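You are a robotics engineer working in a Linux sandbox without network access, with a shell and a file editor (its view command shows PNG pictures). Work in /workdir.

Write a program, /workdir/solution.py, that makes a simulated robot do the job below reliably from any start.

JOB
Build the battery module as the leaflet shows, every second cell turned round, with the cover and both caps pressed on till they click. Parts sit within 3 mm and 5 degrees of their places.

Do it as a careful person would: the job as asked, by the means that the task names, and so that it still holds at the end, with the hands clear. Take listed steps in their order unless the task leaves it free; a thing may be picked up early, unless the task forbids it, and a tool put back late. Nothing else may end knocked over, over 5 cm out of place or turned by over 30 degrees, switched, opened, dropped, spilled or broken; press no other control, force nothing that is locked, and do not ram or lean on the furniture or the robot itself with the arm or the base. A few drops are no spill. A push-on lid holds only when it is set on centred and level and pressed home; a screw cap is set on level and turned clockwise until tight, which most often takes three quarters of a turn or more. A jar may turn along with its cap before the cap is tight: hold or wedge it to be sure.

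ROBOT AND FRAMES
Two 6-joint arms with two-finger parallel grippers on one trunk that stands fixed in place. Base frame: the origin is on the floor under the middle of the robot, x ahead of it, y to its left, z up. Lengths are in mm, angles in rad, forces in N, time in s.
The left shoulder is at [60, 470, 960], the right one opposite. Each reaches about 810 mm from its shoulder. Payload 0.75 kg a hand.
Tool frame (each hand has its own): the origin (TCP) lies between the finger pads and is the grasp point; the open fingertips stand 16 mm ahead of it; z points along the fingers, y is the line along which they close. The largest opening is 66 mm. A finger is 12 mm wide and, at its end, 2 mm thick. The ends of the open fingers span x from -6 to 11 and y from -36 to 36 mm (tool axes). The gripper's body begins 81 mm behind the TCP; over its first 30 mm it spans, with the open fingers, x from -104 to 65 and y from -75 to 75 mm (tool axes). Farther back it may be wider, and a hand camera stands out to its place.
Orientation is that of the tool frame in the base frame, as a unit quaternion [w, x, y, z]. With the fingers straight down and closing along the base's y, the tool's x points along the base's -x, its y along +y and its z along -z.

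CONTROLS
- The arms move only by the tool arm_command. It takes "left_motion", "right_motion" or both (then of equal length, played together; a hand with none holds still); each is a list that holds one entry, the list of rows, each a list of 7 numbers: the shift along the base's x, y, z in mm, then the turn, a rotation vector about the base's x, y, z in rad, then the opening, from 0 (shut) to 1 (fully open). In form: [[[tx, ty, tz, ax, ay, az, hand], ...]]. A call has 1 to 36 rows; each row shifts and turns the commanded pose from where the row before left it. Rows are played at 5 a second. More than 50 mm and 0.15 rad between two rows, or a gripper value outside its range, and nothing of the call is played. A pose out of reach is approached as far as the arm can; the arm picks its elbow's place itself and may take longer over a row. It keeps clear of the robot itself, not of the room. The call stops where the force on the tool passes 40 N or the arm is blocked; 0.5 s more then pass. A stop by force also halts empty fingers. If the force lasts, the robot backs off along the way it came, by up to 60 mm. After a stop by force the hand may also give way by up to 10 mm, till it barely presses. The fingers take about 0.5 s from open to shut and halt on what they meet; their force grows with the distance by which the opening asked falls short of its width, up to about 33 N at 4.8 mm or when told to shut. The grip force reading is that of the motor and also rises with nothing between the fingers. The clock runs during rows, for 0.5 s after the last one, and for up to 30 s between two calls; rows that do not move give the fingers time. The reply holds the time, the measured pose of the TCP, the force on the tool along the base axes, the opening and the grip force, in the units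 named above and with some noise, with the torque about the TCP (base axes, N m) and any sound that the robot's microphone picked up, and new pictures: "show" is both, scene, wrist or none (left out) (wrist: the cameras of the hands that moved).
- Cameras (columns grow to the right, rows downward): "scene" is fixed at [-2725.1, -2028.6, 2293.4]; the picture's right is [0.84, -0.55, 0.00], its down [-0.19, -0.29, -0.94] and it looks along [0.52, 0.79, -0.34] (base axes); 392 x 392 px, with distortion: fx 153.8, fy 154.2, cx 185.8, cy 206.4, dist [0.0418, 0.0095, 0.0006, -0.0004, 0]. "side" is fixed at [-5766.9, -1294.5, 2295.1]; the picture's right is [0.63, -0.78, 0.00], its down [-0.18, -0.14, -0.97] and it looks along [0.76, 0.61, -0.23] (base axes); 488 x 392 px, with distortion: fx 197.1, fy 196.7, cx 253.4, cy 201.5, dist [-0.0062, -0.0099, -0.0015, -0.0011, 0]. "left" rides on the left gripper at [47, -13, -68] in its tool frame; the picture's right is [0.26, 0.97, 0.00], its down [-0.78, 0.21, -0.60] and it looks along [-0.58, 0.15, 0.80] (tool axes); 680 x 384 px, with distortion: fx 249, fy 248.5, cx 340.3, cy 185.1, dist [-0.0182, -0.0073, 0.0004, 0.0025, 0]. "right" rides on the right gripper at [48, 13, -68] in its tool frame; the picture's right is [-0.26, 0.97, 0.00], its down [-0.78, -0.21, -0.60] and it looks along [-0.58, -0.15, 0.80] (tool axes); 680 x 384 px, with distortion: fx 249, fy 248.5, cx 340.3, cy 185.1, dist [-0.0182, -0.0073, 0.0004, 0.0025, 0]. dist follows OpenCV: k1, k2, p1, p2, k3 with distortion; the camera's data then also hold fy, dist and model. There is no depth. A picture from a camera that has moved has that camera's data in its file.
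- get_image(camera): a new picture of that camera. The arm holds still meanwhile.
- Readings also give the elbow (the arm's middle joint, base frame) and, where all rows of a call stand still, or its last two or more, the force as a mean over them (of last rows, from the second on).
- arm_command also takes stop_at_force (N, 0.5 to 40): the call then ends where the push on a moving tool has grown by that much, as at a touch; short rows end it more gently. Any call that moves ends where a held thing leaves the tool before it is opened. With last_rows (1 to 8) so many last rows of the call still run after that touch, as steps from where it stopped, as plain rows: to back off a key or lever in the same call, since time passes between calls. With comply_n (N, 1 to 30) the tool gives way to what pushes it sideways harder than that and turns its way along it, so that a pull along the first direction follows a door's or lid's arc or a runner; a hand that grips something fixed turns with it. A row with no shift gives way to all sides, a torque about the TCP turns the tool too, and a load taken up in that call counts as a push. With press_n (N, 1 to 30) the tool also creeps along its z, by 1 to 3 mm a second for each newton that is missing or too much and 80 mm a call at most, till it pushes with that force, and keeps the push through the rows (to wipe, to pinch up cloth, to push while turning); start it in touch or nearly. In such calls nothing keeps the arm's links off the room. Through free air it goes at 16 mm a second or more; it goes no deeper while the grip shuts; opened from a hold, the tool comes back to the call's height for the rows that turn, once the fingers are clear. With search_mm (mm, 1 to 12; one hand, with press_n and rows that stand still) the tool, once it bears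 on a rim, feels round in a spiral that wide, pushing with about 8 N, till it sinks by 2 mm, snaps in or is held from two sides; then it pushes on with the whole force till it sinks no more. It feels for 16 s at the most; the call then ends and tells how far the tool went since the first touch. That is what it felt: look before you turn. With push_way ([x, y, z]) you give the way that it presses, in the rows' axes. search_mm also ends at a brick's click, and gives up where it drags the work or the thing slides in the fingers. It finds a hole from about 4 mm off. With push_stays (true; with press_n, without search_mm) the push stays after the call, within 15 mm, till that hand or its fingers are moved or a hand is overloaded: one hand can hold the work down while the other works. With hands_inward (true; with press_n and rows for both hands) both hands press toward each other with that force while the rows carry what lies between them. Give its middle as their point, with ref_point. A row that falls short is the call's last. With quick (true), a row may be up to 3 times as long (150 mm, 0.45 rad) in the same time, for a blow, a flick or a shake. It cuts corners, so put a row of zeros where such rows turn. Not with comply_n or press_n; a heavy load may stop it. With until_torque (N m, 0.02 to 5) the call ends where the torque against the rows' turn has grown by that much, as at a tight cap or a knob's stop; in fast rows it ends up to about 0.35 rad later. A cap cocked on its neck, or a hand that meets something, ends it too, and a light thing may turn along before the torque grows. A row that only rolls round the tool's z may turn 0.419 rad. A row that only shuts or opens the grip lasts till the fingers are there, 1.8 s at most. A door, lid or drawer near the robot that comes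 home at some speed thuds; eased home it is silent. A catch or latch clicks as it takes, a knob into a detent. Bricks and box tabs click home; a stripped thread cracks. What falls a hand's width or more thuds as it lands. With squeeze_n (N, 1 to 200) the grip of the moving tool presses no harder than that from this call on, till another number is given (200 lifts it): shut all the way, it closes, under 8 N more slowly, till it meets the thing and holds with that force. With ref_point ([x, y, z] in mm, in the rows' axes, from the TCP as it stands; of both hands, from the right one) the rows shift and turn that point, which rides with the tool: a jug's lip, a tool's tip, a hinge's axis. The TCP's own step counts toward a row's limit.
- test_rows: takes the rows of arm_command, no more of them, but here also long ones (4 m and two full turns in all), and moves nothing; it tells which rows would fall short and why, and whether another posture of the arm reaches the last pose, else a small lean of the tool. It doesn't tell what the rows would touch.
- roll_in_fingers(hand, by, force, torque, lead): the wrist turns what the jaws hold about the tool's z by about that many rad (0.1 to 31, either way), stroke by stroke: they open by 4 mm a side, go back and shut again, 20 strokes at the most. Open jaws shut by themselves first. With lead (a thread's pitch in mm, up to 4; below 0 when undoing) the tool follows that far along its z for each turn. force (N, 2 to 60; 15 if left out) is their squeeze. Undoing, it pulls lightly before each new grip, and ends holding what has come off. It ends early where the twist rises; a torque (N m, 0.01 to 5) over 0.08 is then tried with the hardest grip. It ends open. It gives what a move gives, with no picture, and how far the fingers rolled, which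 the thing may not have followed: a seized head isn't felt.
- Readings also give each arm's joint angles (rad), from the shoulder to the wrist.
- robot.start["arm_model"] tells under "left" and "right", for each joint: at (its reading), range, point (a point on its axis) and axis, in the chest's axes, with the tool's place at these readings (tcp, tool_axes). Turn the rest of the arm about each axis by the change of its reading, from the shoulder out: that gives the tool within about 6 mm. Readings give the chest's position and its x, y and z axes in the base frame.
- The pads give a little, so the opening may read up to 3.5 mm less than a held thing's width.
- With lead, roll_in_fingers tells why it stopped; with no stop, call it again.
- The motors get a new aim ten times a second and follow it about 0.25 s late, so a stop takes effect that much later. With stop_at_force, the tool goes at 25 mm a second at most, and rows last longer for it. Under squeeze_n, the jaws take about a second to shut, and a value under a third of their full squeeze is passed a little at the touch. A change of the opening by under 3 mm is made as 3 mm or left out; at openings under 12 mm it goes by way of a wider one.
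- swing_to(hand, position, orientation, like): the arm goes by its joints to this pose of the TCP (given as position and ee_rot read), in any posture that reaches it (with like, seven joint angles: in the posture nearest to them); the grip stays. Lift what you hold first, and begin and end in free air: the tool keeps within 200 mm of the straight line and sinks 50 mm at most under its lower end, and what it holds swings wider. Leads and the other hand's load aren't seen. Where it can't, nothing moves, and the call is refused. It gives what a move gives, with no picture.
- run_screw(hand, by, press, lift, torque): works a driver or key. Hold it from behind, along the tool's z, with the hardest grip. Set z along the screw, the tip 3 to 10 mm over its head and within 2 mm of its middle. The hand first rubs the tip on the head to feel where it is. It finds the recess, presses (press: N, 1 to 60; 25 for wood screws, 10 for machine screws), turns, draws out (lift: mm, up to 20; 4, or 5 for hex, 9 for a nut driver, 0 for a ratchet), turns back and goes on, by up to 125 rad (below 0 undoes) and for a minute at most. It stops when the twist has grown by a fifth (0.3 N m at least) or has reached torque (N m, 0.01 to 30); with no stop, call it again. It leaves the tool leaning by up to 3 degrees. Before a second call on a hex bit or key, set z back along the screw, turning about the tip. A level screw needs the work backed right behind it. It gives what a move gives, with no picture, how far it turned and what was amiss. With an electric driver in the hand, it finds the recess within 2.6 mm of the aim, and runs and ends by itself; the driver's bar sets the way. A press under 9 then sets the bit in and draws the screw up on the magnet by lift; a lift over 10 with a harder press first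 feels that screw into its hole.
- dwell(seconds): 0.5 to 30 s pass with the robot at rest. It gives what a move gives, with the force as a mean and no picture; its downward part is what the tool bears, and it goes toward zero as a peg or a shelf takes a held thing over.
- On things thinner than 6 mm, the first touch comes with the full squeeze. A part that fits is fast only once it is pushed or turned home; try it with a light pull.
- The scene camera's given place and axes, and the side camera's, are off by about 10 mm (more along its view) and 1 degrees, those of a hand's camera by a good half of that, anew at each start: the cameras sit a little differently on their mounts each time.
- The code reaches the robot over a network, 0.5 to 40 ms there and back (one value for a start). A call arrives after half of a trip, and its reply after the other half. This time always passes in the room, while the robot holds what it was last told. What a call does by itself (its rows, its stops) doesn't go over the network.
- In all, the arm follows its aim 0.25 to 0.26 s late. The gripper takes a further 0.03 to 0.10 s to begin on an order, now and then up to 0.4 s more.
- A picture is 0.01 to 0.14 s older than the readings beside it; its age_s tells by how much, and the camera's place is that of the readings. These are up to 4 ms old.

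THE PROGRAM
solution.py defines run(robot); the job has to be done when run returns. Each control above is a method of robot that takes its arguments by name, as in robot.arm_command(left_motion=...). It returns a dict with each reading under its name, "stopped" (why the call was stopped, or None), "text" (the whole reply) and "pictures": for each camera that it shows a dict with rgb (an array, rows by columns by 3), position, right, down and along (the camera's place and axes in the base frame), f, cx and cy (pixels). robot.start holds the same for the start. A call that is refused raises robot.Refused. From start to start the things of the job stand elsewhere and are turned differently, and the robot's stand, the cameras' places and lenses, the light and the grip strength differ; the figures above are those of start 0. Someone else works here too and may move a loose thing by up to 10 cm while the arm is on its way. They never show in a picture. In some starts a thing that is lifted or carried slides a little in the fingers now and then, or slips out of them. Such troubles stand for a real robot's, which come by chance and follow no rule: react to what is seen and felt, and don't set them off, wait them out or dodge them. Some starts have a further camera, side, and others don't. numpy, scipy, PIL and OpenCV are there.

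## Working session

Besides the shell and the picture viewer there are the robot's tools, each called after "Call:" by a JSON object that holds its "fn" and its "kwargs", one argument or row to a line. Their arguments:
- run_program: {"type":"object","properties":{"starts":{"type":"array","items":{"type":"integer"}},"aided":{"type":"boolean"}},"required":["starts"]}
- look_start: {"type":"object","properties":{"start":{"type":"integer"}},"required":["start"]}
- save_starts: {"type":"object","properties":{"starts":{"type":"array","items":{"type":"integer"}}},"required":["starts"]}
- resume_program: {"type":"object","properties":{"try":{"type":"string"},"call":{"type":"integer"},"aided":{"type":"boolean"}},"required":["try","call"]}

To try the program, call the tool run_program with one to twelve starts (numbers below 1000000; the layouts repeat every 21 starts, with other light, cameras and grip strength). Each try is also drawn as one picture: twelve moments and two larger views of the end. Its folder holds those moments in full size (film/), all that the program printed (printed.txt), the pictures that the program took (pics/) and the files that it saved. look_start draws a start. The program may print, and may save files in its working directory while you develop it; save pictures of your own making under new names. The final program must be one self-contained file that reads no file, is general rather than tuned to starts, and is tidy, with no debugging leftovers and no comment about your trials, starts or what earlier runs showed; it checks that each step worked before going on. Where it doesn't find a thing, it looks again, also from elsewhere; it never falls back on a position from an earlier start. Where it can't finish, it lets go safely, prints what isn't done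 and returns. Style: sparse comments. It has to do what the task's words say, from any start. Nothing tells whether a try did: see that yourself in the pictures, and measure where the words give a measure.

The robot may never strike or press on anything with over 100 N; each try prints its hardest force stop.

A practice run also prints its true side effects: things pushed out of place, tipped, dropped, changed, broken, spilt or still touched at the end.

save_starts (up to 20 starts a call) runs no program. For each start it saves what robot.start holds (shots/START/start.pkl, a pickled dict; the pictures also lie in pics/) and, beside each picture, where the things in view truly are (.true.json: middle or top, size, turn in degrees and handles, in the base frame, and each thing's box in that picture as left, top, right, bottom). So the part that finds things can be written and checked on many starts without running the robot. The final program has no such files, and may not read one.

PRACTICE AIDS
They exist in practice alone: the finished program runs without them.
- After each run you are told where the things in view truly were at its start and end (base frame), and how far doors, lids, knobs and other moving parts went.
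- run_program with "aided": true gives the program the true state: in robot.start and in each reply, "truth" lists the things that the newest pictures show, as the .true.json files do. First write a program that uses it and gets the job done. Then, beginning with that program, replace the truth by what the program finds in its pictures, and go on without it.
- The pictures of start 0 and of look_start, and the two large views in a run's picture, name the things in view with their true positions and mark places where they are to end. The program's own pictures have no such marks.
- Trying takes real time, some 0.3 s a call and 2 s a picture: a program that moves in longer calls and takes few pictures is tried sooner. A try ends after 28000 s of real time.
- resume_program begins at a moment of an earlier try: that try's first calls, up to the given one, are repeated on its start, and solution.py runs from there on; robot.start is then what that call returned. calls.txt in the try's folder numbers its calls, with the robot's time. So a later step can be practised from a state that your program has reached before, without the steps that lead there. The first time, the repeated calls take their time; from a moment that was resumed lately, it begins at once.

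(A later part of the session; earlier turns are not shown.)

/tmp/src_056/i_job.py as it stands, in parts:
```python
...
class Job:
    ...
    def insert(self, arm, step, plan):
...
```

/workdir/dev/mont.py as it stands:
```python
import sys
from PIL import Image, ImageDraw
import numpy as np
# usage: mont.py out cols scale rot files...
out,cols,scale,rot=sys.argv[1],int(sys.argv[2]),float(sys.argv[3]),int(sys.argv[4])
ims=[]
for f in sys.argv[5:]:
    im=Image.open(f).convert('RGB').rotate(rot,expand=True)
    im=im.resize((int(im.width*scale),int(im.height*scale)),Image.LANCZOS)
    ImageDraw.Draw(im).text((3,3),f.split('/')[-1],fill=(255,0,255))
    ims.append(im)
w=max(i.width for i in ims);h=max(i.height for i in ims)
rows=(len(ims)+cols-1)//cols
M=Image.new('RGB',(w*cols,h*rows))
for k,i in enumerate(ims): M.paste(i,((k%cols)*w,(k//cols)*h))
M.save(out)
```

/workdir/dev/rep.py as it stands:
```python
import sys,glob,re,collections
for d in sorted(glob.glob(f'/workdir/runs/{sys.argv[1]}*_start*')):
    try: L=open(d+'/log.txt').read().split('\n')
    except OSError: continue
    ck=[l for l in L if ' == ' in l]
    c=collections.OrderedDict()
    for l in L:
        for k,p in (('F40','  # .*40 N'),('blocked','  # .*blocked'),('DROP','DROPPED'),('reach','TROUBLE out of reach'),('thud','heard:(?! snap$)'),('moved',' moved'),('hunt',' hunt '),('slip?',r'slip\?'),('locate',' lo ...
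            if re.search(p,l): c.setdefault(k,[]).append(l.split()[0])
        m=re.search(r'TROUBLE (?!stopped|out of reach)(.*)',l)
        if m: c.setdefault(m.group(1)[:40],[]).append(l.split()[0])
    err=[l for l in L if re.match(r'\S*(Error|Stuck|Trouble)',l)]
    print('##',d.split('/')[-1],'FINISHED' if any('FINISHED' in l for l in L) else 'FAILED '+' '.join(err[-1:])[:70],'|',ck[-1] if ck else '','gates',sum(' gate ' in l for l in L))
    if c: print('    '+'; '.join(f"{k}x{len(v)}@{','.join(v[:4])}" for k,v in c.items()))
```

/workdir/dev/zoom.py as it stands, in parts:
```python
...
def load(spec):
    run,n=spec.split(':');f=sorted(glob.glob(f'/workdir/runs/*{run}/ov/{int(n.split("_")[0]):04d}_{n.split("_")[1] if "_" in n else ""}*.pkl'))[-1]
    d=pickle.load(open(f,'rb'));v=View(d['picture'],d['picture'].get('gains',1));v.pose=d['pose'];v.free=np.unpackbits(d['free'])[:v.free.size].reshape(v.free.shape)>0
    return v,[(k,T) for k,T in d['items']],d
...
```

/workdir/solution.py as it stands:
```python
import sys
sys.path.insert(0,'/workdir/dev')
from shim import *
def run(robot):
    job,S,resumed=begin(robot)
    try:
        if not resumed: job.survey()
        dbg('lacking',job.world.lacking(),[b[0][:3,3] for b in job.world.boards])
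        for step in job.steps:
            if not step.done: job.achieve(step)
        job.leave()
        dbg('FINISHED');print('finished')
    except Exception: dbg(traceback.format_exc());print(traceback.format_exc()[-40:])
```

Call:
{"fn": "run_program", "kwargs": {
  "starts": [3025,3015,3034,3040],
  "aided": true
}}

```text
start 3025: the program ran to its end; ended at 1752 s after 594 calls; force stops 0; side effects: none; picture: runs/060_start3025/film.png
truly, at the start (base frame, mm): slim prismatic cell middle [448.0, -62.0, 795.0], turned 31.0 degrees; slim prismatic cell middle [513.0, 94.0, 795.0], turned 57.0 degrees; slim prismatic cell middle [610.0, 181.0, 795.0], turned 83.0 degrees; slim prismatic cell middle [394.0, 146.0, 795.0], turned -175.0 degrees; cell separator middle [480.0, -228.0, 792.0], turned -93.0 degrees; push-on link middle [727.0, -321.0, 748.0], turned 35.0 degrees; cell separator middle [477.0, -288.0, 792.0], turned -93.0 degrees; push-on link middle [567.0, -427.0, 748.0], turned 78.0 degrees; cell separator middle [474.0, -348.0, 792.0], turned -93.0 degrees; push-on link middle [632.0, -469.0, 748.0], turned 59.0 degrees; module cover middle [698.0, -186.0, 765.0], turned 82.0 degrees; module case middle [555.0, -100.0, 798.0], turned -90.0 degrees; separator stand middle [477.0, -288.0, 755.0], turned -93.0 degrees
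truly, at the end (base frame, mm): slim prismatic cell middle [554.0, -50.0, 808.0], turned -90.0 degrees; slim prismatic cell middle [554.0, -83.0, 808.0], turned 90.0 degrees; slim prismatic cell middle [554.0, -117.0, 808.0], turned -90.0 degrees; cell separator middle [554.0, -67.0, 819.0], turned -90.0 degrees; cell separator middle [555.0, -101.0, 819.0], turned 90.0 degrees; module cover middle [554.0, -100.0, 866.0], turned -90.0 degrees; red terminal cap middle [525.0, -150.0, 878.0], turned 94.0 degrees; separator stand middle [477.0, -289.0, 755.0], turned -93.0 degrees
finished

start 3015: the program ran to its end; ended at 1507 s after 471 calls; force stops 0; side effects: none; picture: runs/060_start3015/film.png
truly, at the start (base frame, mm): slim prismatic cell middle [637.0, -82.0, 795.0], turned 180.0 degrees; slim prismatic cell middle [438.0, 99.0, 795.0], turned -20.0 degrees; slim prismatic cell middle [583.0, 201.0, 795.0], turned 165.0 degrees; slim prismatic cell middle [493.0, 233.0, 795.0], turned -64.0 degrees; cell separator middle [400.0, -205.0, 792.0], turned -61.0 degrees; push-on link middle [607.0, -240.0, 748.0], turned -2.0 degrees; cell separator middle [430.0, -258.0, 792.0], turned -61.0 degrees; push-on link middle [378.0, -423.0, 748.0], turned 84.0 degrees; cell separator middle [459.0, -310.0, 792.0], turned -61.0 degrees; push-on link middle [512.0, -397.0, 748.0], turned 126.0 degrees; module cover middle [636.0, -379.0, 765.0], turned -69.0 degrees; black terminal cap middle [663.0, 305.0, 751.0], turned 122.0 degrees; red terminal cap middle [469.0, 303.0, 751.0], turned -21.0 degrees; separator stand middle [430.0, -258.0, 755.0], turned -61.0 degrees; module case middle [505.0, -50.0, 798.0], turned -90.0 degrees
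truly, at the end (base frame, mm): slim prismatic cell middle [505.0, -33.0, 808.0], turned 90.0 degrees; slim prismatic cell middle [505.0, -66.0, 808.0], turned -90.0 degrees; slim prismatic cell middle [505.0, -99.0, 808.0], turned 90.0 degrees; slim prismatic cell middle [506.0, 0.0, 808.0], turned -90.0 degrees; cell separator middle [504.0, -49.0, 819.0], turned 90.0 degrees; cell separator middle [506.0, -84.0, 819.0], turned -90.0 degrees; module cover middle [505.0, -50.0, 866.0], turned -90.0 degrees; black terminal cap middle [475.0, 0.0, 878.0], turned 62.0 degrees; red terminal cap middle [475.0, -99.0, 878.0], turned -173.0 degrees; separator stand middle [430.0, -258.0, 755.0], turned -61.0 degrees
finished

start 3034: the program ran to its end; ended at 1659 s after 515 calls; force stops 0; side effects: none; picture: runs/060_start3034/film.png
truly, at the start (base frame, mm): slim prismatic cell middle [501.0, 123.0, 795.0], turned -8.0 degrees; slim prismatic cell middle [621.0, 133.0, 795.0], turned -9.0 degrees; slim prismatic cell middle [625.0, 215.0, 795.0], turned -91.0 degrees; slim prismatic cell middle [465.0, 274.0, 795.0], turned 53.0 degrees; cell separator middle [533.0, -227.0, 792.0], turned -99.0 degrees; push-on link middle [502.0, -35.0, 748.0], turned 71.0 degrees; cell separator middle [524.0, -287.0, 792.0], turned -99.0 degrees; push-on link middle [656.0, -172.0, 748.0], turned -142.0 degrees; cell separator middle [514.0, -346.0, 792.0], turned -99.0 degrees; push-on link middle [545.0, -443.0, 748.0], turned 177.0 degrees; module cover middle [754.0, -366.0, 765.0], turned 158.0 degrees; red terminal cap middle [478.0, 361.0, 751.0], turned -82.0 degrees; separator stand middle [524.0, -287.0, 755.0], turned -99.0 degrees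; module case middle [605.0, -50.0, 798.0], turned -90.0 degrees
truly, at the end (base frame, mm): slim prismatic cell middle [605.0, -66.0, 808.0], turned -90.0 degrees; slim prismatic cell middle [604.0, -100.0, 808.0], turned 90.0 degrees; slim prismatic cell middle [604.0, -33.0, 808.0], turned 90.0 degrees; slim prismatic cell middle [604.0, 0.0, 808.0], turned -90.0 degrees; cell separator middle [605.0, -16.0, 819.0], turned -90.0 degrees; cell separator middle [604.0, -50.0, 819.0], turned -90.0 degrees; cell separator middle [604.0, -82.0, 819.0], turned -90.0 degrees; module cover middle [604.0, -50.0, 866.0], turned -90.0 degrees; black terminal cap middle [574.0, 0.0, 878.0], turned -126.0 degrees; red terminal cap middle [575.0, -99.0, 878.0], turned 100.0 degrees; separator stand middle [523.0, -288.0, 755.0], turned -100.0 degrees
finished

start 3040: the program ran to its end; ended at 1592 s after 520 calls; force stops 1, the hardest at 40 N; side effects: none; picture: runs/060_start3040/film.png
truly, at the start (base frame, mm): slim prismatic cell middle [440.0, -217.0, 795.0], turned 42.0 degrees; slim prismatic cell middle [689.0, 106.0, 795.0], turned -46.0 degrees; slim prismatic cell middle [460.0, 203.0, 795.0], turned 5.0 degrees; slim prismatic cell middle [510.0, 411.0, 795.0], turned -66.0 degrees; cell separator middle [612.0, -187.0, 792.0], turned -119.0 degrees; push-on link middle [414.0, -311.0, 748.0], turned -136.0 degrees; cell separator middle [582.0, -239.0, 792.0], turned -119.0 degrees; push-on link middle [503.0, -426.0, 748.0], turned -82.0 degrees; cell separator middle [553.0, -291.0, 792.0], turned -119.0 degrees; module cover middle [774.0, -341.0, 765.0], turned 160.0 degrees; black terminal cap middle [528.0, 288.0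, 751.0], turned -136.0 degrees; module case middle [555.0, 0.0, 798.0], turned -90.0 degrees
truly, at the end (base frame, mm): slim prismatic cell middle [554.0, -17.0, 808.0], turned -90.0 degrees; slim prismatic cell middle [554.0, -50.0, 808.0], turned 90.0 degrees; slim prismatic cell middle [554.0, 17.0, 808.0], turned 90.0 degrees; slim prismatic cell middle [554.0, 50.0, 808.0], turned -90.0 degrees; cell separator middle [556.0, 0.0, 819.0], turned -90.0 degrees; module cover middle [554.0, 0.0, 866.0], turned -90.0 degrees; black terminal cap middle [524.0, 49.0, 878.0], turned -81.0 degrees; red terminal cap middle [525.0, -50.0, 878.0], turned -149.0 degrees
finished
```

```bash
cd /workdir; cp /tmp/final_056.py solution.py; grep -n "ATTEMPTS" solution.py | head -2; python3 dev/rep.py 060 | cut -c1-220 | head -70; ls runs/060_start3025
```

```text
1828:PECKS, ATTEMPTS = 8, 20
2389:        for _ in range(ATTEMPTS):
## 060_start3015 FINISHED | 456 == red cap t=1461 cpu=125 356MB gates 25
    slip?x6@62,91,91,121; DROPx1@94; huntx4@97,99,101,103; LYINGx1@103; no room to draw the cell inx1@114; setdownx1@158
## 060_start3025 FINISHED | 579 == red cap t=1710 cpu=193 508MB gates 31
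    setdownx8@64,113,165,398; movedx2@172,177; huntx3@174,179,181; the link does not show as expectedx1@333; slip?x9@394,394,396,396; no way to place the coverx6@394,396,412,414; no way to pick the coverx3@403,422,449
## 060_start3034 FINISHED | 498 == red cap t=1614 cpu=136 453MB gates 27
    setdownx5@35,78,126,173; slip?x5@76,144,171,401
## 060_start3040 FINISHED | 504 == red cap t=1542 cpu=128 407MB gates 30
    F40x1@88; setdownx3@123,146,298; movedx1@130
calls.txt
ck
film
film.png
log.txt
ov
pics
printed.txt
solution.py
trace.pkl
```

```bash
cd /workdir; grep -n -E "^(38[0-9]|39[0-9]|4[0-7][0-9]) " runs/060_start3025/log.txt | cut -c1-190 | head -90; echo; grep -E "^(8[2-9]|9[0-2]) " runs/060_start3040/log.txt | cut -c1-200 | head -20
```

```text
210:380 lean 7 (-0.7 -0.8 0.9) (-1.6 -1.5 3.3)
211:384 inspect 0.74 0.87 0.01 -0.29 true (-2.0 0.0 0.0)
212:384 == cover t=1090 cpu=126 384MB
213:384 pick cover right (696.8 -185.7 740.0) cost 8.8 -0.45 26 False tilt 50 14 over 0.0 q2 0.90 
214:391 at pick [0.9 -0.0 0.8 | -0.0 0.0 0.0]
215:392 width 13.30 [1.0 -0.1 1.1 | -0.0 0.1 -0.0]
216:394 slip? 0.26 0.40
217:394 slip? 0.40 0.45
218:394 grip 0.45 49 [2.9 35.4 9.9 | 51.0 -3.6 1.6] 13.30
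219:394 == cover t=1133 cpu=131 384MB
220:394 TROUBLE no way to place the cover
221:395 == cover t=1137 cpu=131 384MB
222:396 slip? 0.51 0.69
223:396 slip? 0.69 0.71
224:396 grip 0.71 52 [1.5 -1.1 -4.0 | 3.8 -1.5 0.6] 13.30
225:396 TROUBLE no way to place the cover
226:397 == cover t=1144 cpu=134 384MB
227:398 set down [666.9 -219.6 801.7 | 28.2 70.0 133.3]
228:400 == cover t=1150 cpu=134 384MB
229:403 TROUBLE no way to pick the cover
230:403 == cover t=1161 cpu=136 384MB
231:403 pick cover right (692.6 -194.1 740.0) cost 6.6 0 8 False tilt 50 14 over 0.0 q2 0.85 
232:409 at pick [0.7 0.2 -0.3 | -0.2 -0.1 0.0]
233:410 width 13.30 [0.4 0.4 0.1 | -0.1 0.0 0.1]
234:412 slip? 0.37 0.58
235:412 grip 0.58 56 [2.7 35.4 6.5 | 51.6 -3.4 2.0] 13.30
236:412 == cover t=1197 cpu=141 384MB
237:412 TROUBLE no way to place the cover
238:413 == cover t=1200 cpu=141 384MB
239:414 slip? 0.62 0.72
240:414 grip 0.72 54 [1.5 1.2 -2.2 | 3.6 -1.4 0.8] 13.30
241:414 TROUBLE no way to place the cover
242:415 == cover t=1208 cpu=143 384MB
243:416 set down [666.6 -229.2 802.5 | 25.9 73.1 138.8]
244:418 == cover t=1214 cpu=144 384MB
245:422 TROUBLE no way to pick the cover
246:422 == cover t=1234 cpu=146 384MB
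247:422 pick cover right (686.8 -200.1 740.0) cost 6.3 0 8 False tilt 50 14 over 0.0 q2 0.88 
248:432 at pick [0.2 -0.0 0.6 | -0.3 -0.1 -0.1]
249:433 width 13.30 [0.1 -0.1 0.6 | -0.3 -0.2 -0.0]
250:435 slip? 0.40 0.51
251:435 grip 0.51 62 [2.7 33.0 4.9 | 48.9 -3.2 2.0] 13.30
252:435 == cover t=1274 cpu=151 384MB
253:435 TROUBLE no way to place the cover
254:436 == cover t=1278 cpu=151 384MB
255:437 slip? 0.58 0.71
256:437 slip? 0.71 0.76
257:437 grip 0.76 46 [0.7 13.2 -6.0 | 18.1 -1.0 -0.4] 13.30
258:437 TROUBLE no way to place the cover
259:438 == cover t=1284 cpu=154 384MB
260:439 set down [659.4 -240.7 809.8 | 26.0 87.8 132.9]
261:441 == cover t=1290 cpu=154 384MB
262:449 TROUBLE no way to pick the cover
263:449 == cover t=1339 cpu=156 384MB
264:449 pick cover right (675.2 -201.0 740.0) cost 6.2 0 8 False tilt 45 14 over 0.0 q2 0.86 
265:455 at pick [-0.4 0.5 0.1 | 0.1 -0.0 0.0]
266:456 width 13.30 [-0.5 0.1 -0.5 | 0.1 0.0 -0.0]
267:457 grip 0.44 221 [0.2 -0.1 0.4 | 0.4 -0.2 -0.1] 13.30
268:457 == cover t=1376 cpu=160 384MB
269:457 place cover (395.0 -500.0 740.0) cost 4.2 0 False over 0.0 q2 1.60
270:460 == above t=1398 cpu=161 384MB
271:460 grip 0.48 237 [-0.0 0.2 0.1 | 0.3 0.0 -0.0] 13.30
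272:462 set down [392.7 -499.2 740.3 | -0.7 0.4 -134.9]
273:464 == cover t=1408 cpu=163 384MB
274:464 pick cover right (393.0 -499.2 740.0) cost 1.2 0 8 True tilt 30 56 over 0.0 q2 1.84 
275:470 at pick [0.0 0.3 1.0 | -0.1 0.0 0.1]
276:471 width 59.50 [0.1 0.3 1.0 | -0.1 -0.0 0.1]
277:472 grip 0.76 457 [-0.3 0.0 -0.1 | -0.2 -0.0 -0.2] 59.50
278:472 == cover t=1425 cpu=166 384MB
279:472 place cover (553.8 -99.3 840.4) cost 0.1 0 True over 0.0 q2 1.05
280:474 == above t=1437 cpu=166 384MB
281:474 grip 0.79 462 [-0.1 -0.1 -0.0 | -0.2 0.1 0.0] 59.50
282:478 gate 8.20 (0.0 0.0) True [0.5 1.1 3.0 | 0.2 0.1 -0.0] [0.4 0.1 -1.8 | -0.3 0.5 0.1]
283:479 grip 0.46 306 [-0.6 -0.0 -0.4 | 0.1 0.7 -0.0] 59.50

83 at pick [-1.0 -0.1 0.0 | 0.2 0.2 0.1]
84 width 27.60 [-0.5 -0.4 0.4 | 0.1 0.1 -0.0]
85 grip 0.72 334 [1.6 -0.5 0.1 | -0.3 -0.5 -0.0] 27.60
85 == cell 2 t=281 cpu=33 358MB
85 place cell 2 (552.2 15.1 753.0) cost 3.6 15.50 True over 2.6 q2 0.81
88   # arm_command stopped in row 26 (left hand): the force on the tool passed its limit at 40 N (the readings are from after the stop); the commanded pose is now the measured one
88 TROUBLE stopped in row 26 (left hand): the force on the tool passed its limit at 40 N (the readings are from
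89 == cell 2 t=305 cpu=34 358MB
89 place cell 2 (552.2 15.1 753.0) cost 3.6 15.50 True over 2.6 q2 0.81
90 == above t=307 cpu=34 358MB
90 grip 0.77 320 [-0.3 -0.1 0.0 | -0.1 0.1 0.1] 27.60
```

```bash
cd /workdir; sed -n 1465,1610p solution.py; sed -n 1655,1737p solution.py
```

```text
    """Poses on the bare mat, well clear of its edges and of other things."""
    free = cv2.distanceTransform(np.uint8(world.table & (world.mat >= 1)), cv2.DIST_L2, 5) * MAP_STEP
    T = at_rest(SHAPES[kind], rest_pose(kind, rest))
    radius = norm(apply(T, SHAPES[kind].vertices)[:, :2]).max() + 25 * (rest != UPRIGHT)
    spots = world.grid[::5, ::5][free[::5, ::5] > radius + 12]
    gaps = clearance(frame(np.c_[spots, np.full(len(spots), TABLE + 5)]), np.array([(0, 0, 0, radius)]), obstacles, False)
    return np.array([planar(x, y, 0, k * np.pi / 8) @ T for x, y in spots[gaps > 14] for k in range(16)]).reshape(-1, 4, 4)


class Planner:
    """Ways to bring a part to a step's place, straight or by way of the table."""

    def __init__(self, world, step):
        self.world, self.step, self.kind = world, step, step.kind
        self.placing = {arm: self.finals(arm, grasps(self.kind), 0.1 if self.kind in WEIGHT else 0.8) for arm in world.arms}

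    def finals(self, arm, G, least):
        """For each grasp, the cost of the best goal, that goal, and the lift at which to let go."""
        goals, obstacles = self.step.goals(self.world), solids(self.world, [self.step.thing])
        tweaks = [Tweak(lift, 0, 2.5, self.step.gates[0].height + 10) for lift in self.step.lifts]
        tried = [grasp_costs(arm, self.kind, G, goal, obstacles, tweaks, least, G.firm) for goal, _ in goals]
        costs = np.array([own + extra for (own, _), (_, extra) in zip(tried, goals)])
        return costs.min(0), [(goals[k][0], tweaks[tried[k][1][i]].lift) for i, k in enumerate(costs.argmin(0))]

    def picks(self, things, shunned):
        """Plans that begin with a pick, best first."""
        G, found, picking = grasps(self.kind), [], {}
        for arm, thing in itertools.product(self.world.arms, things):
            pliant = thing.upright() and thing.on_mat() and self.kind != "separator"
            tweaks = PICKS if pliant else PICKS[:1] + [Tweak(0, 0, 3)]
            cost, chosen = grasp_costs(arm, self.kind, G, thing.pose, solids(self.world, [thing]), tweaks, 2)
            tweak = [tweaks[k] for k in chosen]
            picking[arm, thing] = cost + G.cost + shunned(arm, thing), tweak
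            total, ends = picking[arm, thing][0] + self.placing[arm][0], self.placing[arm][1]
            found += [Plan(total[i], arm, thing, i, tweak[i], *ends[i], True)
                      for i in np.argsort(total)[:6] if np.isfinite(total[i])]
        if min([plan.cost for plan in found], default=np.inf) > 4:
            for (arm, thing), (cost, tweak) in picking.items():
                found += [Plan(total, arm, thing, i, tweak[i], place, 0, False)
                          for total, i, place in self.detours(arm, G, cost, thing.pose, solids(self.world, [thing]))]
        best = {(plan.arm, plan.thing, plan.grasp): plan for plan in sorted(found, key=lambda plan: -plan.cost)}
        return sorted(best.values(), key=lambda plan: plan.cost)

    def places(self, arm):
        """Plans for the part that the arm holds, best first."""
        G = Grasp(inv(arm.held.pose)[None], np.array([arm.held.width]), np.zeros(1), np.ones(1, bool))
        (cost,), (end,) = self.finals(arm, G, -0.7)
        if np.isfinite(cost):
            yield Plan(cost, arm, None, 0, None, *end, True)
        found = self.detours(arm, G, G.cost, arm.tool(), solids(self.world))
        for total, _, place in sorted(found, key=lambda f: f[0]):
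            yield Plan(total, arm, None, 0, None, place, 0, False)

    def detours(self, arm, first, costs, start, obstacles):
        """Places on the table that one of the first grasps reaches and from which the goal can be reached."""
        first, found = first._replace(pose=unspun(self.kind, first.pose)), []
        for rest in LAYS.get(self.kind, [UPRIGHT]):
            if min([cost for cost, _, _ in found], default=np.inf) > costs.min() + 12:
                found += self.stagings(arm, first, costs, start, obstacles, rest)
        return found

    def stagings(self, arm, first, costs, start, obstacles, rest):
        G, found, places = grasps(self.kind), [], staging_places(self.world, self.kind, rest, obstacles)
        lying = rest != UPRIGHT

        def leg(arm, G, own):
            down = (rest_pose(self.kind, rest) @ G.pose)[:, 2]
            own = own + np.where((down[:, 2] < -0.2) & (np.abs(down[:, 1]) < 0.1), lying * 3 * (1 + down[:, 2]), np.inf)
            distinct = np.unique(np.c_[own, G.pose.reshape(-1, 16)].round(3), axis=0, return_index=True)[1]
            best = distinct[np.isfinite(own[distinct])][:30]
            q = arm.joints(places[:, None] @ G.pose[best])
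            return (strain(q) + 0.6 * arm.overload(q, WEIGHT.get(self.kind, 0)) + own[best]).min(1, initial=np.inf)

        rough = leg(arm, first, costs)
        if np.isinf(rough).all():
            return []
        places, rough = places[np.isfinite(rough)], rough[np.isfinite(rough)]
        onward = np.min([leg(a, G, G.cost + self.placing[a][0]) for a in self.world.arms], 0)
        again = leg(arm, G, G.cost) + 15
        rough += np.minimum(onward, again) + 0.002 * norm(places[:, :2, 3] - start[:2, 3])
        for _ in range(12):
            if rough.min() == np.inf:
                break
            k = rough.argmin()
            rough[norm(places[:, :2, 3] - places[k, :2, 3]) < 30] += 0.7
            rough[k] = np.inf
            down = costs + grasp_costs(arm, self.kind, first, places[k], obstacles, [Tweak(7 * lying, 0, 4)], 3,
                                       costs < costs.min() + 3 + 6 * lying)[0]
            then = again[k]
            for a, (ends, _) in self.placing.items():
                up = grasp_costs(a, self.kind, G, places[k], obstacles, PICKS[:1], 4 - 2 * lying, np.isfinite(ends))[0]
                then = min(then, (G.cost + ends + up).min())
            if np.isfinite(down.min() + then):
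                found.append((down.min() + then + 3 + 3 * lying, down.argmin(), places[k]))
        return found


def tipped(pose, shares):
    """A fallen cell's poses as it is tipped upright about the lowest edge of its foot."""
    foot, axis = apply(pose, corners(-45, 45, -14, 14, 0, 0)), np.cross(pose[:3, 2], UP)
    edge = frame(foot[foot[:, 2] < foot[:, 2].min() + 3].mean(0))
    R = Rotation.from_rotvec(np.outer(shares, axis / norm(axis)) * np.arccos(pose[2, 2])).as_matrix()
    return edge @ frame(R=R) @ inv(edge) @ pose


def raisings(world, thing, shunned):
    """Plans that tip a fallen cell upright, or drag it to where that can be done, with its poses on the way; best first."""
    G, obstacles, weight = grasps(thing.kind), solids(world, [thing]), WEIGHT[thing.kind] / 2
    arc, middle, found = tipped(thing.pose, np.linspace(0, 1, 13)), thing.middle() * (1, 1, 0), []
    for arm in world.arms:
        costs = grasp_costs(arm, thing.kind, G, thing.pose, obstacles, [Tweak(0, 0, 6, 10)], 2)[0] + shunned(arm, thing)
        costs += ~G.firm + 3 * np.abs((thing.pose @ G.pose)[:, 2, 1])
        use, inward = np.argsort(costs)[:40], (arm.base()[:3, 3] - middle) * (1, 1, 0)
        for pull, side, yaw in itertools.product((0, 50, 100, 150, -50), (0, 55, -55, 110, -110), np.arange(-3, 4) * 0.4):
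            d = (pull * inward + side * np.cross(UP, inward)) / norm(inward)
            if arc[-1, 2, 3] > TABLE + 7 and norm(d) < 1:
                continue
            drag = np.array([planar(*middle + s * d, s * yaw) @ frame(-middle) for s in np.linspace(0, 1, 9)])
            path = np.concatenate([arc[:1], drag @ arc[1], drag[-1] @ arc])
            q = arm.joints(path[:, None] @ G.pose[use])
            total = costs[use] + (strain(q) + 3 * arm.overload(q, weight)).max(0) + 0.025 * norm(d) + 3 * abs(yaw)
            total[np.abs(np.diff(q, axis=0)).max((0, 2)) > 0.5] = np.inf
            found += [(total[k], arm, use[k], path, norm(d) + abs(yaw) > 0) for k in np.argsort(total)[:3] if np.isfinite(total[k])]
    for cost, arm, i, path, dragged in sorted(found, key=lambda f: f[0])[:600]:
        gaps = clearance(path, part_balls(thing.kind), obstacles, False)
        if (gaps.min() > min(gaps[0] - 2, 5)
                and room(arm, arm.joints(path @ G.pose[i]), hand_balls(G.width[i] + 12), obstacles).min() > 2
                and world.on_table(path[:, :2, 3]).all()):
            yield Plan(cost, arm, thing, i, Tweak(0, 0, 6), path[:11] if dragged else arc, 0, False)


def pokes(world, point, without, favourite=None, sides=(0, 0.2, -0.2)):
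    """Arms and tool poses that put the shut fingertips on a point, with the hand in line with the arm; best first."""
    found, obstacles = [], solids(world, without)
    for arm in world.arms:
        d = point - arm.base()[:3, 3]
        for side, tilt, flip in itertools.product(sides, np.radians(range(10, 65, 5)), (0, 1)):
            R = tool_down(np.arctan2(d[1], d[0]) + side, tilt) @ turn(2, flip * np.pi)
            tip = FINGER[1, 1 - flip] * (1, 0, 1)
            T = frame(point - R @ tip, R)
            q = arm.joints(np.array([T, shifted(T, 25 * UP)]))
            cost = strain(q).max() + (tilt / 0.8) ** 2 + 4 * abs(side) + 0.5 * flip + 0.5 * (arm is not favourite)
            if np.isfinite(cost):
                found.append((cost + crowding(room(arm, q[:1], hand_balls(0), obstacles)[0], 1.5), arm, T, tip))
    return [f[1:] for f in sorted(found, key=lambda f: f[0]) if np.isfinite(f[0])]

    return path


def crossings(arm, a, b, direct):
    """Ways from one posture to another: level ones first, with the hand turning either way, then straight in the joints."""
    A, B, shoulder = arm.pose(a), arm.pose(b), arm.base()[:3, 3]
    s = np.linspace(0, 1, 41)
    ends = np.array([apply(T, (0, 0, -HAND)) - shoulder for T in (A, B)])
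    r, azimuth, z = (np.interp(s, (0, 1), v) for v in (norm(ends[:, :2]), np.arctan2(ends[:, 1], ends[:, 0]), ends[:, 2]))
    wrists = [np.linspace(*ends, 41)] * direct + [np.c_[radius * np.cos(azimuth), radius * np.sin(azimuth), z]
                                                  for radius in (r, r - 70 * np.sin(np.pi * s))]
    D = B[:3, :3] @ A[:3, :3].T
    yaw = np.arctan2(D[1, 0] - D[0, 1], D[0, 0] + D[1, 1])
    for swing, wrist in itertools.product((yaw, yaw - np.copysign(2 * np.pi, yaw)), wrists):
        lean = rotvec(turn(2, -swing) @ D)
        R = turn(2, swing * s) @ Rotation.from_rotvec(lean * s[:, None]).as_matrix() @ A[:3, :3]
        yield postures(arm, frame(shoulder + wrist + HAND * R[:, :, 2], R))
    yield np.linspace(a, b, 41)


def route(world, arm, start, goal, held, width, without=()):
    """Legs of joint angles that lead clear of everything: up, across and down. None if there are none."""
    A, B, weight = arm.pose(start), arm.pose(goal), held.weight if held else 0.0
    balls, obstacles = hand_balls(width, held), solids(world, without)
    ends = room(arm, np.array([start, goal]), balls, obstacles)
    drop = max(T[2, 3] - (apply(T, balls[:, :3])[:, 2] - balls[:, 3]).min() for T in (A, B))
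    fallback = None

    def sound(path):
        change = np.diff(path, axis=0)
        return (slack(path).min() > min(slack(start), slack(goal), 0) - 0.03 and np.abs(change).max() < 0.45
                and np.minimum(change[:, 1], 0) @ (arm.overload(path[1:], weight) > RESERVE) > -0.004)

    low, high = [0, 50, 90], [135, 160, 190, 230, 280]
    for height in TABLE + drop + np.array(low + high if norm((A - B)[:2, 3]) < 120 else high + low[::-1]):
        up = straight(arm, A, shifted(A, max(height - A[2, 3], 0) * UP), weight, 12)
        down = straight(arm, shifted(B, max(height - B[2, 3], 0) * UP), B, 0, 12)
        if any(not sound(leg) or room(arm, leg, balls, obstacles).min() < min(end, 6) - 2
               for leg, end in zip((up, down), ends)):
            continue
        for across in filter(sound, crossings(arm, up[-1], down[0], bool(held))):
            T = arm.pose(across)
            travelled = np.minimum(norm(T[:, :3, 3] - T[0, :3, 3]), norm(T[:, :3, 3] - T[-1, :3, 3]))
            if (room(arm, across, balls, obstacles) > np.minimum(8 + 0.3 * travelled, 24)).all():
                if not held or (T[:, 2, :3] @ A[2, :3]).min() > min(B[2, :3] @ A[2, :3], 0.94) - 0.01:
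                    return up, across, down
                if not weight:
                    fallback = fallback or (up, across, down)
    return fallback


def retreat(world, arm, start, held, without=(), enough=np.inf):
    """Legs that draw a heavy part in along the table till the shoulder can lift it, after a step aside if need be."""
    A, balls, obstacles = arm.pose(start), hand_balls(held.width, held), solids(world, without)
    height = apply(A @ held.pose, part_balls(held.kind)[:, :3])[:, 2].min() - TABLE
    least = min(room(arm, start[None], balls, obstacles, False)[0], 8) - 2

    def clear(path):
        moved = norm((arm.pose(path) - A)[:, :2, 3])
        gaps = room(arm, path, balls, obstacles, False) - np.minimum(least + 0.2 * moved, 6)
        return (gaps > 0) & (slack(path) > -0.03) & (path[:, 2] > min(0.65, start[2] - 0.02))

    best = min(arm.overload(start, held.weight + 0.4) - 0.3, enough if held.firm else np.inf), None
    angles = (0.05, 0.1, 0.16, 0.23, 0.3, 0.4, 0.55) * held.firm
    for lift, angle, side in [(0, 0, 0), *itertools.product((15, 30, 60), angles, (1, -1))]:
        up = straight(arm, A, shifted(A, max(lift - height, 0) * UP), held.weight)
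        aside = np.linspace(up[-1], up[-1] + side * angle * np.eye(6)[0], 30)
        B = arm.pose(up[0] + aside[-1] - up[-1])
        C = shifted(B, (0.5 - height) * UP)
        legs = up, aside, np.vstack([up[::-1] + aside[-1] - up[-1], straight(arm, B, C)])
        inward = np.r_[(arm.base() - C)[:2, 3], 0]
        for bearing in (0, 0.35, -0.35, 0.7, -0.7, 0.95, -0.95) * bool(clear(np.vstack(legs)).all()):
            pull = straight(arm, C, shifted(C, turn(2, bearing) @ inward * 260 / norm(inward)))
            left = arm.overload(pull, held.weight + 0.4)
            count = np.r_[clear(pull) & world.on_table(arm.pose(pull)[:, :2, 3]), False].argmin()
            needed = max(np.r_[left == 0, True].argmax() + 1, 2 if held.firm else 9)
            if count >= needed:
                return *legs, pull[:needed]
            if count > 2 and left[count - 1] < best[0]:
                best = left[count - 1], (*legs, pull[:count])
    return best[1]
```

```bash
cd /workdir; grep -n "def check_grip" -A46 src/i_job.py; grep -n "^SLIPS" -A3 src/*.py; ls runs/060_start3025/ov | awk -F_ '$1>=391 && $1<=460' | tr '\n' ' '; cat dev/t_slip.py | head -50
```

```text
287:    def check_grip(self, arm, firm=0.25, guesses=()):
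288-        """Measures how the part sits in the fingers. Only a clearly better fit counts as a slip."""
289-        view, held, up = arm.view(), arm.held, arm.tool()[2, :3]
290-        view.pose = arm.pose(view.q) @ arm.mount
291-        others, A = self.world.scene(arm, view)[:-1], adjoint(inv(frame(-PAD) @ held.pose))
292-        expected = inv(arm.mount) @ held.pose  # DBG
293-        poses = [frame(PAD - slide * up, turn(1, angle)) @ frame(-PAD) @ held.pose for angle, slide in SLIPS]
294-
295-        def fit(pose, spread, reaches=(24, 12, 6, 3, 3)):
296-            return view.fit(held.shape, inv(arm.mount) @ pose, A @ spread @ A.T, others, reaches)
297-
298-        small, edge_on = held.kind in SMALL, held.kind == "separator" and held.width < 15
299-        if edge_on:  # its colour then tells more than its edges
300-            k = np.argmin([view.misfit(inv(arm.mount) @ pose, others) * (1 + 2 * abs(angle))
301-                           + 100 * (slide > 0) + 100 * (angle != 0) for pose, (angle, slide) in zip(poses, SLIPS)])
302-            held.pose, firm = poses[k], 1 if k else firm
303-            guesses = [(poses[k], SLIPPED, 0.92)] if SLIPS[k][0] else [(pose, SEATED, 0.92) for pose in poses[:4]]
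304-        elif small and firm < 0.5 and not held.touched:  # it is too light to turn by itself
305-            guesses = [(pose, SEATED / 4 + 9 * np.pad(np.outer(up, up), (0, 3)), 0.92) for pose in poses[:4]]
306-        else:
307-            guesses = [(pose, ASKEW, 0.92) for pose in guesses]
308-            guesses += [(pose, SLIPPED, 0.92 if abs(angle) < 0.6 else 0.65) for pose, (angle, _) in zip(poses, SLIPS)]
309-        best = fit(held.pose, SEATED * firm ** 2, (10, 5, 3) if firm > 0.5 else (3,))
310-        bar = (1.2 * best.match + 0.05 if small else best.match + 0.07) if best else 0
311-        fewest = max(30, 1.3 * best.hits if best and small else 0)
312-        if small and firm < 0.5 and best and best.match < 0.85:  # a busy background would lead it astray
313-            best = best._replace(pose=inv(arm.mount) @ held.pose)
314-        for pose, spread, limit in guesses:
315-            other = bar < limit and fit(pose, spread)
316-            if other and other.match > bar and other.hits > fewest:
317-                dbg("slip?", best and best.match, other.match)  # DBG
318-                best, bar = other, other.match + 0.02
319-        dbg("grip", best and (best.match, best.hits, log(inv(expected) @ best.pose)), arm.width)  # DBG
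320-        snap(view, [(held.shape, best.pose if best else expected)] + others, "grip")  # DBG
321-        if best and best.match > 0.4:
322-            held.pose = arm.mount @ best.pose
323-        elif not edge_on:
324-            raise Trouble(f"the {held.kind} does not show in the fingers")
325-
326-    # ------------------------------------------------------------ placing
327-
328-    def unload(self, arm, step):
329-        held = arm.held
330-        if not held.firm:
331-            return self.stand(arm, ROUGHLY)
332-        if held.setbacks >= (5 if held.kind == "separator" else 3):
333-            return self.put_away(arm)
src/i_job.py:11:SLIPS = [(0, 0), (0, 5), (0, 8), (0, 11)] + [(s * angle, 2) for angle in (0.25, 0.5, 0.75, 1.0) for s in (1, -1)]
src/i_job.py-12-IN_SEAT = (1, 1, 1.2, 0.02, 0.02, 0.02)
src/i_job.py-13-PECKS, ATTEMPTS = 8, 20
src/i_job.py-14-FORCES = (7, 12, 16, 20, 23, 26, 28, 30, 32, 34)
0394_grip.jpg 0394_grip.pkl 0396_grip.jpg 0396_grip.pkl 0403_see.jpg 0403_see.pkl 0406_see.jpg 0406_see.pkl 0412_grip.jpg 0412_grip.pkl 0414_grip.jpg 0414_grip.pkl 0422_see.jpg 0422_see.pkl 0425_see.jpg 0425_see.pkl 0435_grip.jpg 0435_grip.pkl 0437_grip.jpg 0437_grip.pkl 0449_see.jpg 0449_see.pkl 0452_see.jpg 0452_see.pkl 0457_grip.jpg 0457_grip.pkl 0460_grip.jpg 0460_grip.pkl """replay of the slip decisions in logged runs: t_slip.py 041 043 .."""
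import sys;sys.path.insert(0,'/workdir/dev')
from zoom import *
import re
for run in sorted(sum([glob.glob(f'/workdir/runs/{r}_*') for r in sys.argv[1:]],[])):
    L=open(run+'/log.txt').read().split('\n');prev=None
    calls=sorted({int(l.split()[0]) for l in L if ' slip? ' in l})
    for n in calls:
        k0=max(i for i,l in enumerate(L) if ' slip? ' in l and int(l.split()[0])==n)
        g=[l for l in L[k0:] if ' grip ' in l][0]
        first=[l for l in L if ' slip? ' in l and int(l.split()[0])==n][0]
        before=[l for l in L[:k0] if ' grip ' in l or ' width ' in l][-1]
        v,items,d=load(f'{run.split("/")[-1]}:{n}_grip');k,T=items[0]
        x=np.array(re.findall(r'-?\d+\.\d+',g[g.index('['):g.index(']')]),float);x[3:]=np.radians(x[3:])
        T0=T@inv(exp(x));others=[(SHAPES[a],b) for a,b in items[1:] if a]
        f0=v.fit(SHAPES[k],T0,np.diag([.2,.2,.2,.005,.005,.005])**2,others,(3,));f1=v.fit(SHAPES[k],T,np.diag([.2,.2,.2,.005,.005,.005])**2,others,(3,))
        c=[t for t in d['truth'] if KIND.get(t['name'])==k];mid=apply(d['pose']@T,SHAPES[k].middle);mid0=apply(d['pose']@T0,SHAPES[k].middle)
        m=min(c,key=lambda t:norm(t['centre']-mid)) if c else None
        tilt=lambda T:np.degrees(np.arccos(abs((d['pose']@T)[2,2])))
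        print(run[-8:],n,k[:9],'first' if 'width' in before else 'later',first.split()[2],'old',f0 and '%.2f/%d'%(f0.match,f0.hits),'new',f1 and '%.2f/%d'%(f1.match,f1.hits),'d %.1f'%norm(mid-mid0),m and 'dz %.1f->%.1f tilt %.0f->%.0f true %s'%((mid0-m['centre'])[2],(mid-m['centre'])[2],tilt(T0),tilt(T),m.get('tilt')))
```

```bash
cd /workdir; python3 dev/mont.py /tmp/m4.png 2 0.7 0 runs/060_start3025/ov/{0394,0396,0457,0460}_grip.jpg; ls runs | grep -E "^0(4[0-9]|5[0-9]|60)" | cut -c1-3 | uniq | tr '\n' ' '; timeout 500 python3 dev/t_slip.py 04{3,4,5,6,7,8,9} 05{0,1,3,4,5,6} 060 2>&1 | grep -E " cover | cell " | cut -c1-140 | head -90
```

```text
040 041 042 043 044 045 050 051 052 053 054 055 056 057 058 059 060 tart1003 108 cell later 0.42 old 0.48/202 new 0.61/282 d 0.5 dz 0.3->0.1 tilt 0->1 true 2
tart1003 227 cell later 0.58 old 0.58/197 new 0.64/220 d 1.0 dz 0.6->0.2 tilt 3->2 true 4
tart1003 245 cell later 0.61 old 0.64/230 new 0.75/249 d 1.1 dz 0.7->0.2 tilt 3->2 true 3
tart1003 254 cell later 0.44 old 0.47/163 new 0.71/261 d 0.4 dz 0.3->-0.1 tilt 2->2 true 2
tart1003 260 cell later 0.47 old 0.51/183 new 0.64/239 d 1.1 dz 0.2->-0.3 tilt 2->2 true 3
tart1003 265 cell later 0.44 old 0.46/177 new 0.60/232 d 0.9 dz 0.0->-0.1 tilt 2->2 true 3
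tart1003 274 cell later 0.33 old 0.26/90 new 0.59/260 d 2.8 dz 0.4->-0.1 tilt 2->4 true 3
tart1003 283 cell later 0.42 old 0.40/157 new 0.74/312 d 1.8 dz -0.0->0.3 tilt 2->3 true 2
tart1003 298 cell later 0.25 old 0.28/122 new 0.75/317 d 2.0 dz 1.3->0.3 tilt 2->4 true 3
tart1003 304 cell later 0.47 old 0.48/196 new 0.74/280 d 1.0 dz 0.8->0.3 tilt 4->3 true 3
tart1005 148 cell later 0.40 old 0.46/276 new 0.67/402 d 0.4 dz 0.2->0.3 tilt 2->1 true 1
tart1005 586 cover later 0.64 old 0.64/325 new 0.73/381 d 0.4 dz -0.2->0.0 tilt 0->1 true 1
tart1005 605 cover later 0.64 old 0.63/326 new 0.74/393 d 0.3 dz 0.7->0.8 tilt 1->1 true 1
tart2017 84 cell later 0.38 old 0.39/226 new 0.93/468 d 4.2 dz 4.9->0.7 tilt 0->0 true 1
tart2017 369 cover later 0.07 old 0.07/47 new 0.78/377 d 4.7 dz 4.8->0.2 tilt 0->0 true 0
tart2020 142 cell later 0.41 old 0.41/173 new 0.73/318 d 2.8 dz 3.7->1.0 tilt 0->0 true 0
tart2020 358 cover later 0.19 old 0.19/130 new 0.82/528 d 4.9 dz 5.0->0.1 tilt 0->0 true 0
tart2021 79 cell later 0.38 old 0.39/156 new 0.95/358 d 5.8 dz 6.6->0.8 tilt 0->0 true 0
tart2021 136 cell later 0.33 old 0.35/148 new 0.58/230 d 6.1 dz 5.9->-0.1 tilt 0->0 true 1
tart2026 181 cell first 0.47 old 0.46/221 new 0.59/299 d 0.6 dz 0.1->0.6 tilt 0->0 true 0
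tart2034 138 cell first 0.30 old 0.36/137 new 0.68/275 d 8.5 dz 7.0->0.4 tilt 0->1 true 2
tart2034 157 cell later 0.52 old 0.57/298 new 0.69/416 d 2.1 dz -0.2->0.3 tilt 0->1 true 1
tart2106 31 cell later 0.13 old 0.16/102 new 0.92/608 d 9.5 dz 10.1->0.6 tilt 0->1 true 1
tart2108 92 cell later 0.73 old 0.83/516 new 0.90/496 d 1.0 dz 1.4->1.0 tilt 0->0 true 1
tart2108 421 cover later 0.57 old 0.57/310 new 0.83/444 d 0.4 dz 0.0->0.0 tilt 1->1 true 1
tart2108 424 cover later 0.65 old 0.65/352 new 0.80/436 d 0.3 dz 0.0->0.0 tilt 1->1 true 1
tart2108 441 cover later 0.63 old 0.65/342 new 0.73/408 d 0.2 dz 1.0->1.0 tilt 1->0 true 0
tart2108 455 cover later 0.67 old 0.64/348 new 0.81/444 d 0.3 dz 0.7->0.6 tilt 1->0 true 0
tart2111 76 cell later 0.39 old 0.39/196 new 0.94/446 d 4.2 dz 4.5->0.3 tilt 0->0 true 0
tart2112 57 cell later 0.51 old 0.53/290 new 0.91/488 d 3.4 dz 4.2->0.8 tilt 0->0 true 0
tart2112 88 cell first 0.31 old 0.31/156 new 0.92/410 d 7.0 dz 6.7->-0.2 tilt 0->1 true 1
tart2112 118 cell later 0.33 old 0.30/168 new 0.83/433 d 8.3 dz 7.2->-0.4 tilt 1->7 true 7
tart2112 409 cover later 0.25 old 0.26/156 new 0.84/496 d 4.3 dz 4.4->0.1 tilt 0->0 true 0
tart2032 212 cell later 0.40 old 0.32/138 new 0.46/186 d 2.7 dz 0.8->1.8 tilt 2->2 true 1
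tart2032 222 cell later 0.26 old 0.25/89 new 0.39/156 d 0.9 dz 1.1->0.2 tilt 3->3 true 3
tart2032 230 cell later 0.35 old 0.33/127 new 0.43/170 d 1.4 dz 0.9->0.8 tilt 4->4 true 3
tart2032 240 cell later 0.43 old 0.34/149 new 0.42/206 d 0.7 dz 1.0->0.7 tilt 4->3 true 3
tart2035 110 cell later 0.39 old 0.39/219 new 0.94/501 d 5.7 dz 6.7->1.0 tilt 0->1 true 1
tart2035 174 cell later 0.45 old 0.45/277 new 0.94/556 d 4.9 dz 5.0->0.1 tilt 0->1 true 1
tart2036 172 cell first 0.71 old 0.38/151 new 0.79/344 d 7.1 dz 0.3->0.4 tilt 0->1 true 0
tart2036 174 cell later 0.35 old 0.30/113 new 0.88/329 d 8.1 dz 7.9->-0.1 tilt 0->2 true 2
tart2036 402 cover later 0.17 old 0.17/91 new 0.87/463 d 5.5 dz 5.6->0.1 tilt 0->0 true 0
tart5014 225 cell later 0.53 old 0.47/223 new 0.58/272 d 1.4 dz -0.8->-0.8 tilt 2->2 true 2
tart5014 261 cell later 0.33 old 0.31/130 new 0.46/221 d 0.2 dz 0.4->0.2 tilt 2->3 true 2
tart5014 271 cell later 0.43 old 0.41/199 new 0.53/269 d 1.0 dz 0.3->0.1 tilt 3->3 true 3
tart5014 282 cell later 0.41 old 0.35/169 new 0.53/286 d 0.9 dz 0.5->0.5 tilt 2->1 true 2
tart5014 292 cell later 0.37 old 0.45/234 new 0.49/255 d 2.0 dz 0.8->0.7 tilt 2->3 true 2
tart6013 202 cell later 0.39 old 0.38/194 new 0.93/452 d 4.3 dz 4.1->-0.2 tilt 0->1 true 0
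tart6015 31 cell later 0.36 old 0.37/183 new 0.94/440 d 5.6 dz 5.6->-0.0 tilt 0->0 true 0
tart6015 56 cell later 0.46 old 0.47/239 new 0.98/512 d 3.2 dz 2.8->-0.4 tilt 0->0 true 1
tart6017 176 cell later 0.79 old 0.81/397 new 0.95/447 d 2.6 dz 2.6->0.0 tilt 0->1 true 0
```

View /tmp/m4.png

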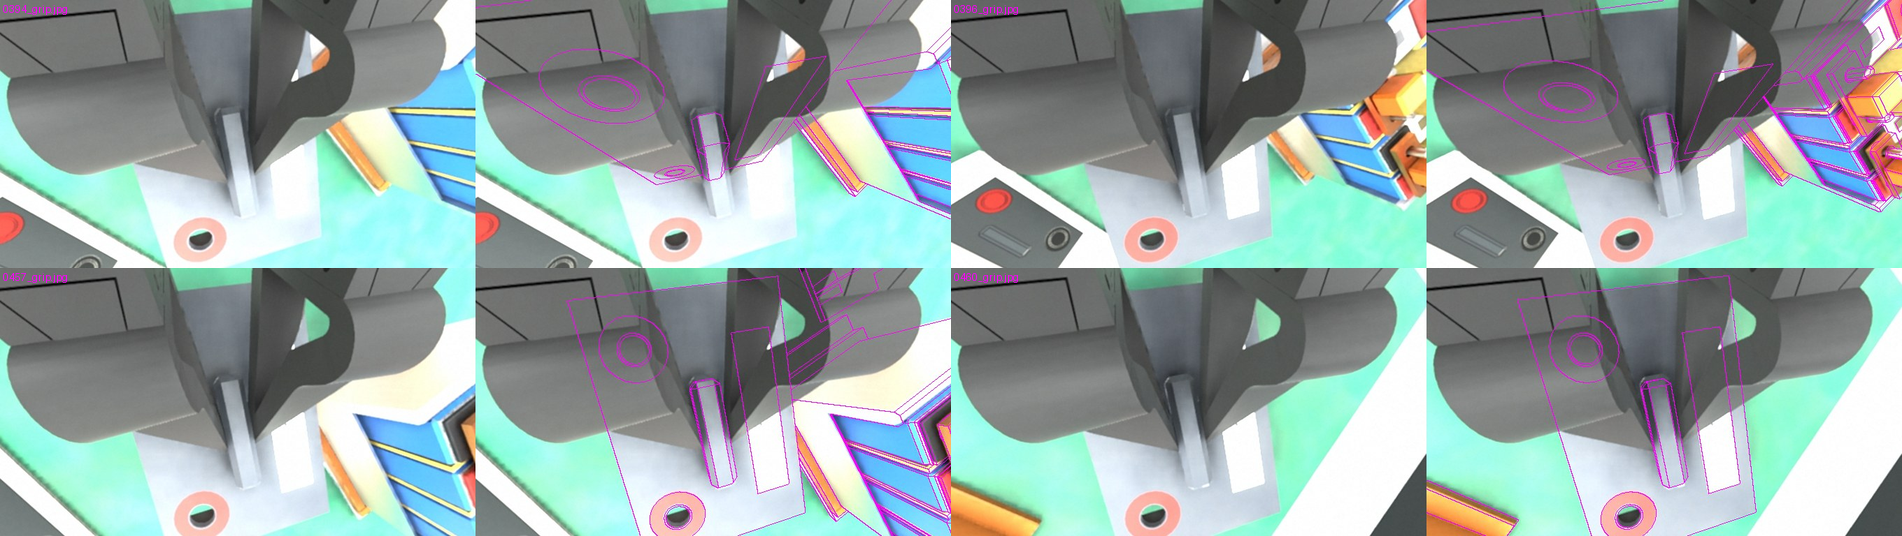

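```bash
cd /workdir; cat > dev/t_cov.py <<'E'
import sys;sys.path.insert(0,'/workdir/dev')
from zoom import *
import re
run='060_start3025';L=open(f'/workdir/runs/{run}/log.txt').read().split('\n')
for n in (394,412,435,457,460):
    g=[l for l in L if l.startswith(f'{n} grip ')][0]
    v,items,d=load(f'{run}:{n}_grip');k,T=items[0]
    x=np.array(re.findall(r'-?\d+\.\d+',g[g.index('['):g.index(']')]),float);x[3:]=np.radians(x[3:])
    T0=T@inv(exp(x));others=[(SHAPES[a],b) for a,b in items[1:] if a]
    mount=d.get('mount');print(n,[kk for kk in d if kk not in('rgb',)] if n==394 else '')
    for name,sp,re_ in (('tight',np.diag([.2,.2,.2,.005,.005,.005])**2,(3,)),('mid',np.diag([1,1,1,.02,.02,.02])**2,(10,5,3)),('wide',np.diag([3,3,3,.1,.1,.1])**2,(24,12,6,3,3))):
        f=v.fit(SHAPES[k],T0,sp,others,re_);e=log(inv(T0)@f.pose)
        print('  ',name,'%.2f/%d'%(f.match,f.hits),np.r_[e[:3],np.degrees(e[3:])].round(1))
E
python3 dev/t_cov.py; grep -n "check_grip" src/*.py; grep -n -E "^(SEATED|SLIPPED|ASKEW|WEIGHT|SMALL)" src/*.py; echo; cat runs/05[3-6]_*/log.txt runs/060_*/log.txt | awk '/ == /{k=$3} / grip [0-9]/{if(k=="cover") print $3}' | sort -n | awk '{a[NR]=$1} END{print NR, a[1],a[2],a[3],a[4],a[5],a[6],a[8],a[12],a[int(NR/2)]}'
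```

```text
394 ['picture', 'free', 'pose', 'items', 'truth']
   tight 0.24/124 [ 0.   0.   0.2  0.3  0.  -0.9]
   mid 0.27/140 [ 0.1  1.   0.7 -1.2 -0.  -0.8]
   wide 0.26/138 [ 0.1  1.1  0.8 -1.2 -0.  -0.8]
412 
   tight 0.35/182 [ 0.2 -0.1  0.3  0.2 -0.3 -0.2]
   mid 0.37/191 [ 0.2  0.   0.7  1.1 -0.4 -0.1]
   wide 0.36/188 [ 0.2  0.1  0.8  1.1 -0.4 -0.1]
435 
   tight 0.38/192 [ 0.1 -0.1  0.2  0.3 -0.2 -0.1]
   mid 0.40/201 [ 0.2 -0.1  0.5  1.2 -0.3  0. ]
   wide 0.40/203 [ 0.2 -0.1  0.5  1.2 -0.3  0. ]
457 
   tight 0.44/218 [ 0.2 -0.2  0.2  0.1 -0.1 -0.1]
   mid 0.44/220 [ 0.2 -0.2  0.4  0.5 -0.2 -0.1]
   wide 0.44/221 [ 0.2 -0.1  0.4  0.5 -0.2 -0.1]
460 
   tight 0.47/235 [ 0.   0.1  0.   0.3 -0.   0. ]
   mid 0.48/235 [-0.1  0.4  0.3  0.4  0.   0. ]
   wide 0.48/234 [-0.1  0.4  0.3  0.4  0.   0. ]
src/i_job.py:264:            self.check_grip(arm, 1, [held.pose @ planar(0, 0, 0, -share * skew) for share in (1, 0.5) if skew])
src/i_job.py:287:    def check_grip(self, arm, firm=0.25, guesses=()):
src/i_job.py:382:            self.check_grip(arm)
src/i_job.py:448:                self.check_grip(arm)
src/i_job.py:453:        self.check_grip(arm)
src/d_search.py:7:SMALL = ("link", "red cap", "black cap")
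src/g_plan.py:13:WEIGHT = {"cell": 5.3}
src/i_job.py:7:SEATED = np.diag([0.8, 0.5, 0.8, 0.015, 0.03, 0.015]) ** 2
src/i_job.py:8:SLIPPED = np.diag([3, 0.5, 3, 0.02, 0.1, 0.02]) ** 2
src/i_job.py:10:ASKEW = np.diag([2, 2, 2, 0.1, 0.1, 0.1]) ** 2

32 0.44 0.45 0.51 0.58 0.61 0.63 0.71 0.73 0.76
```

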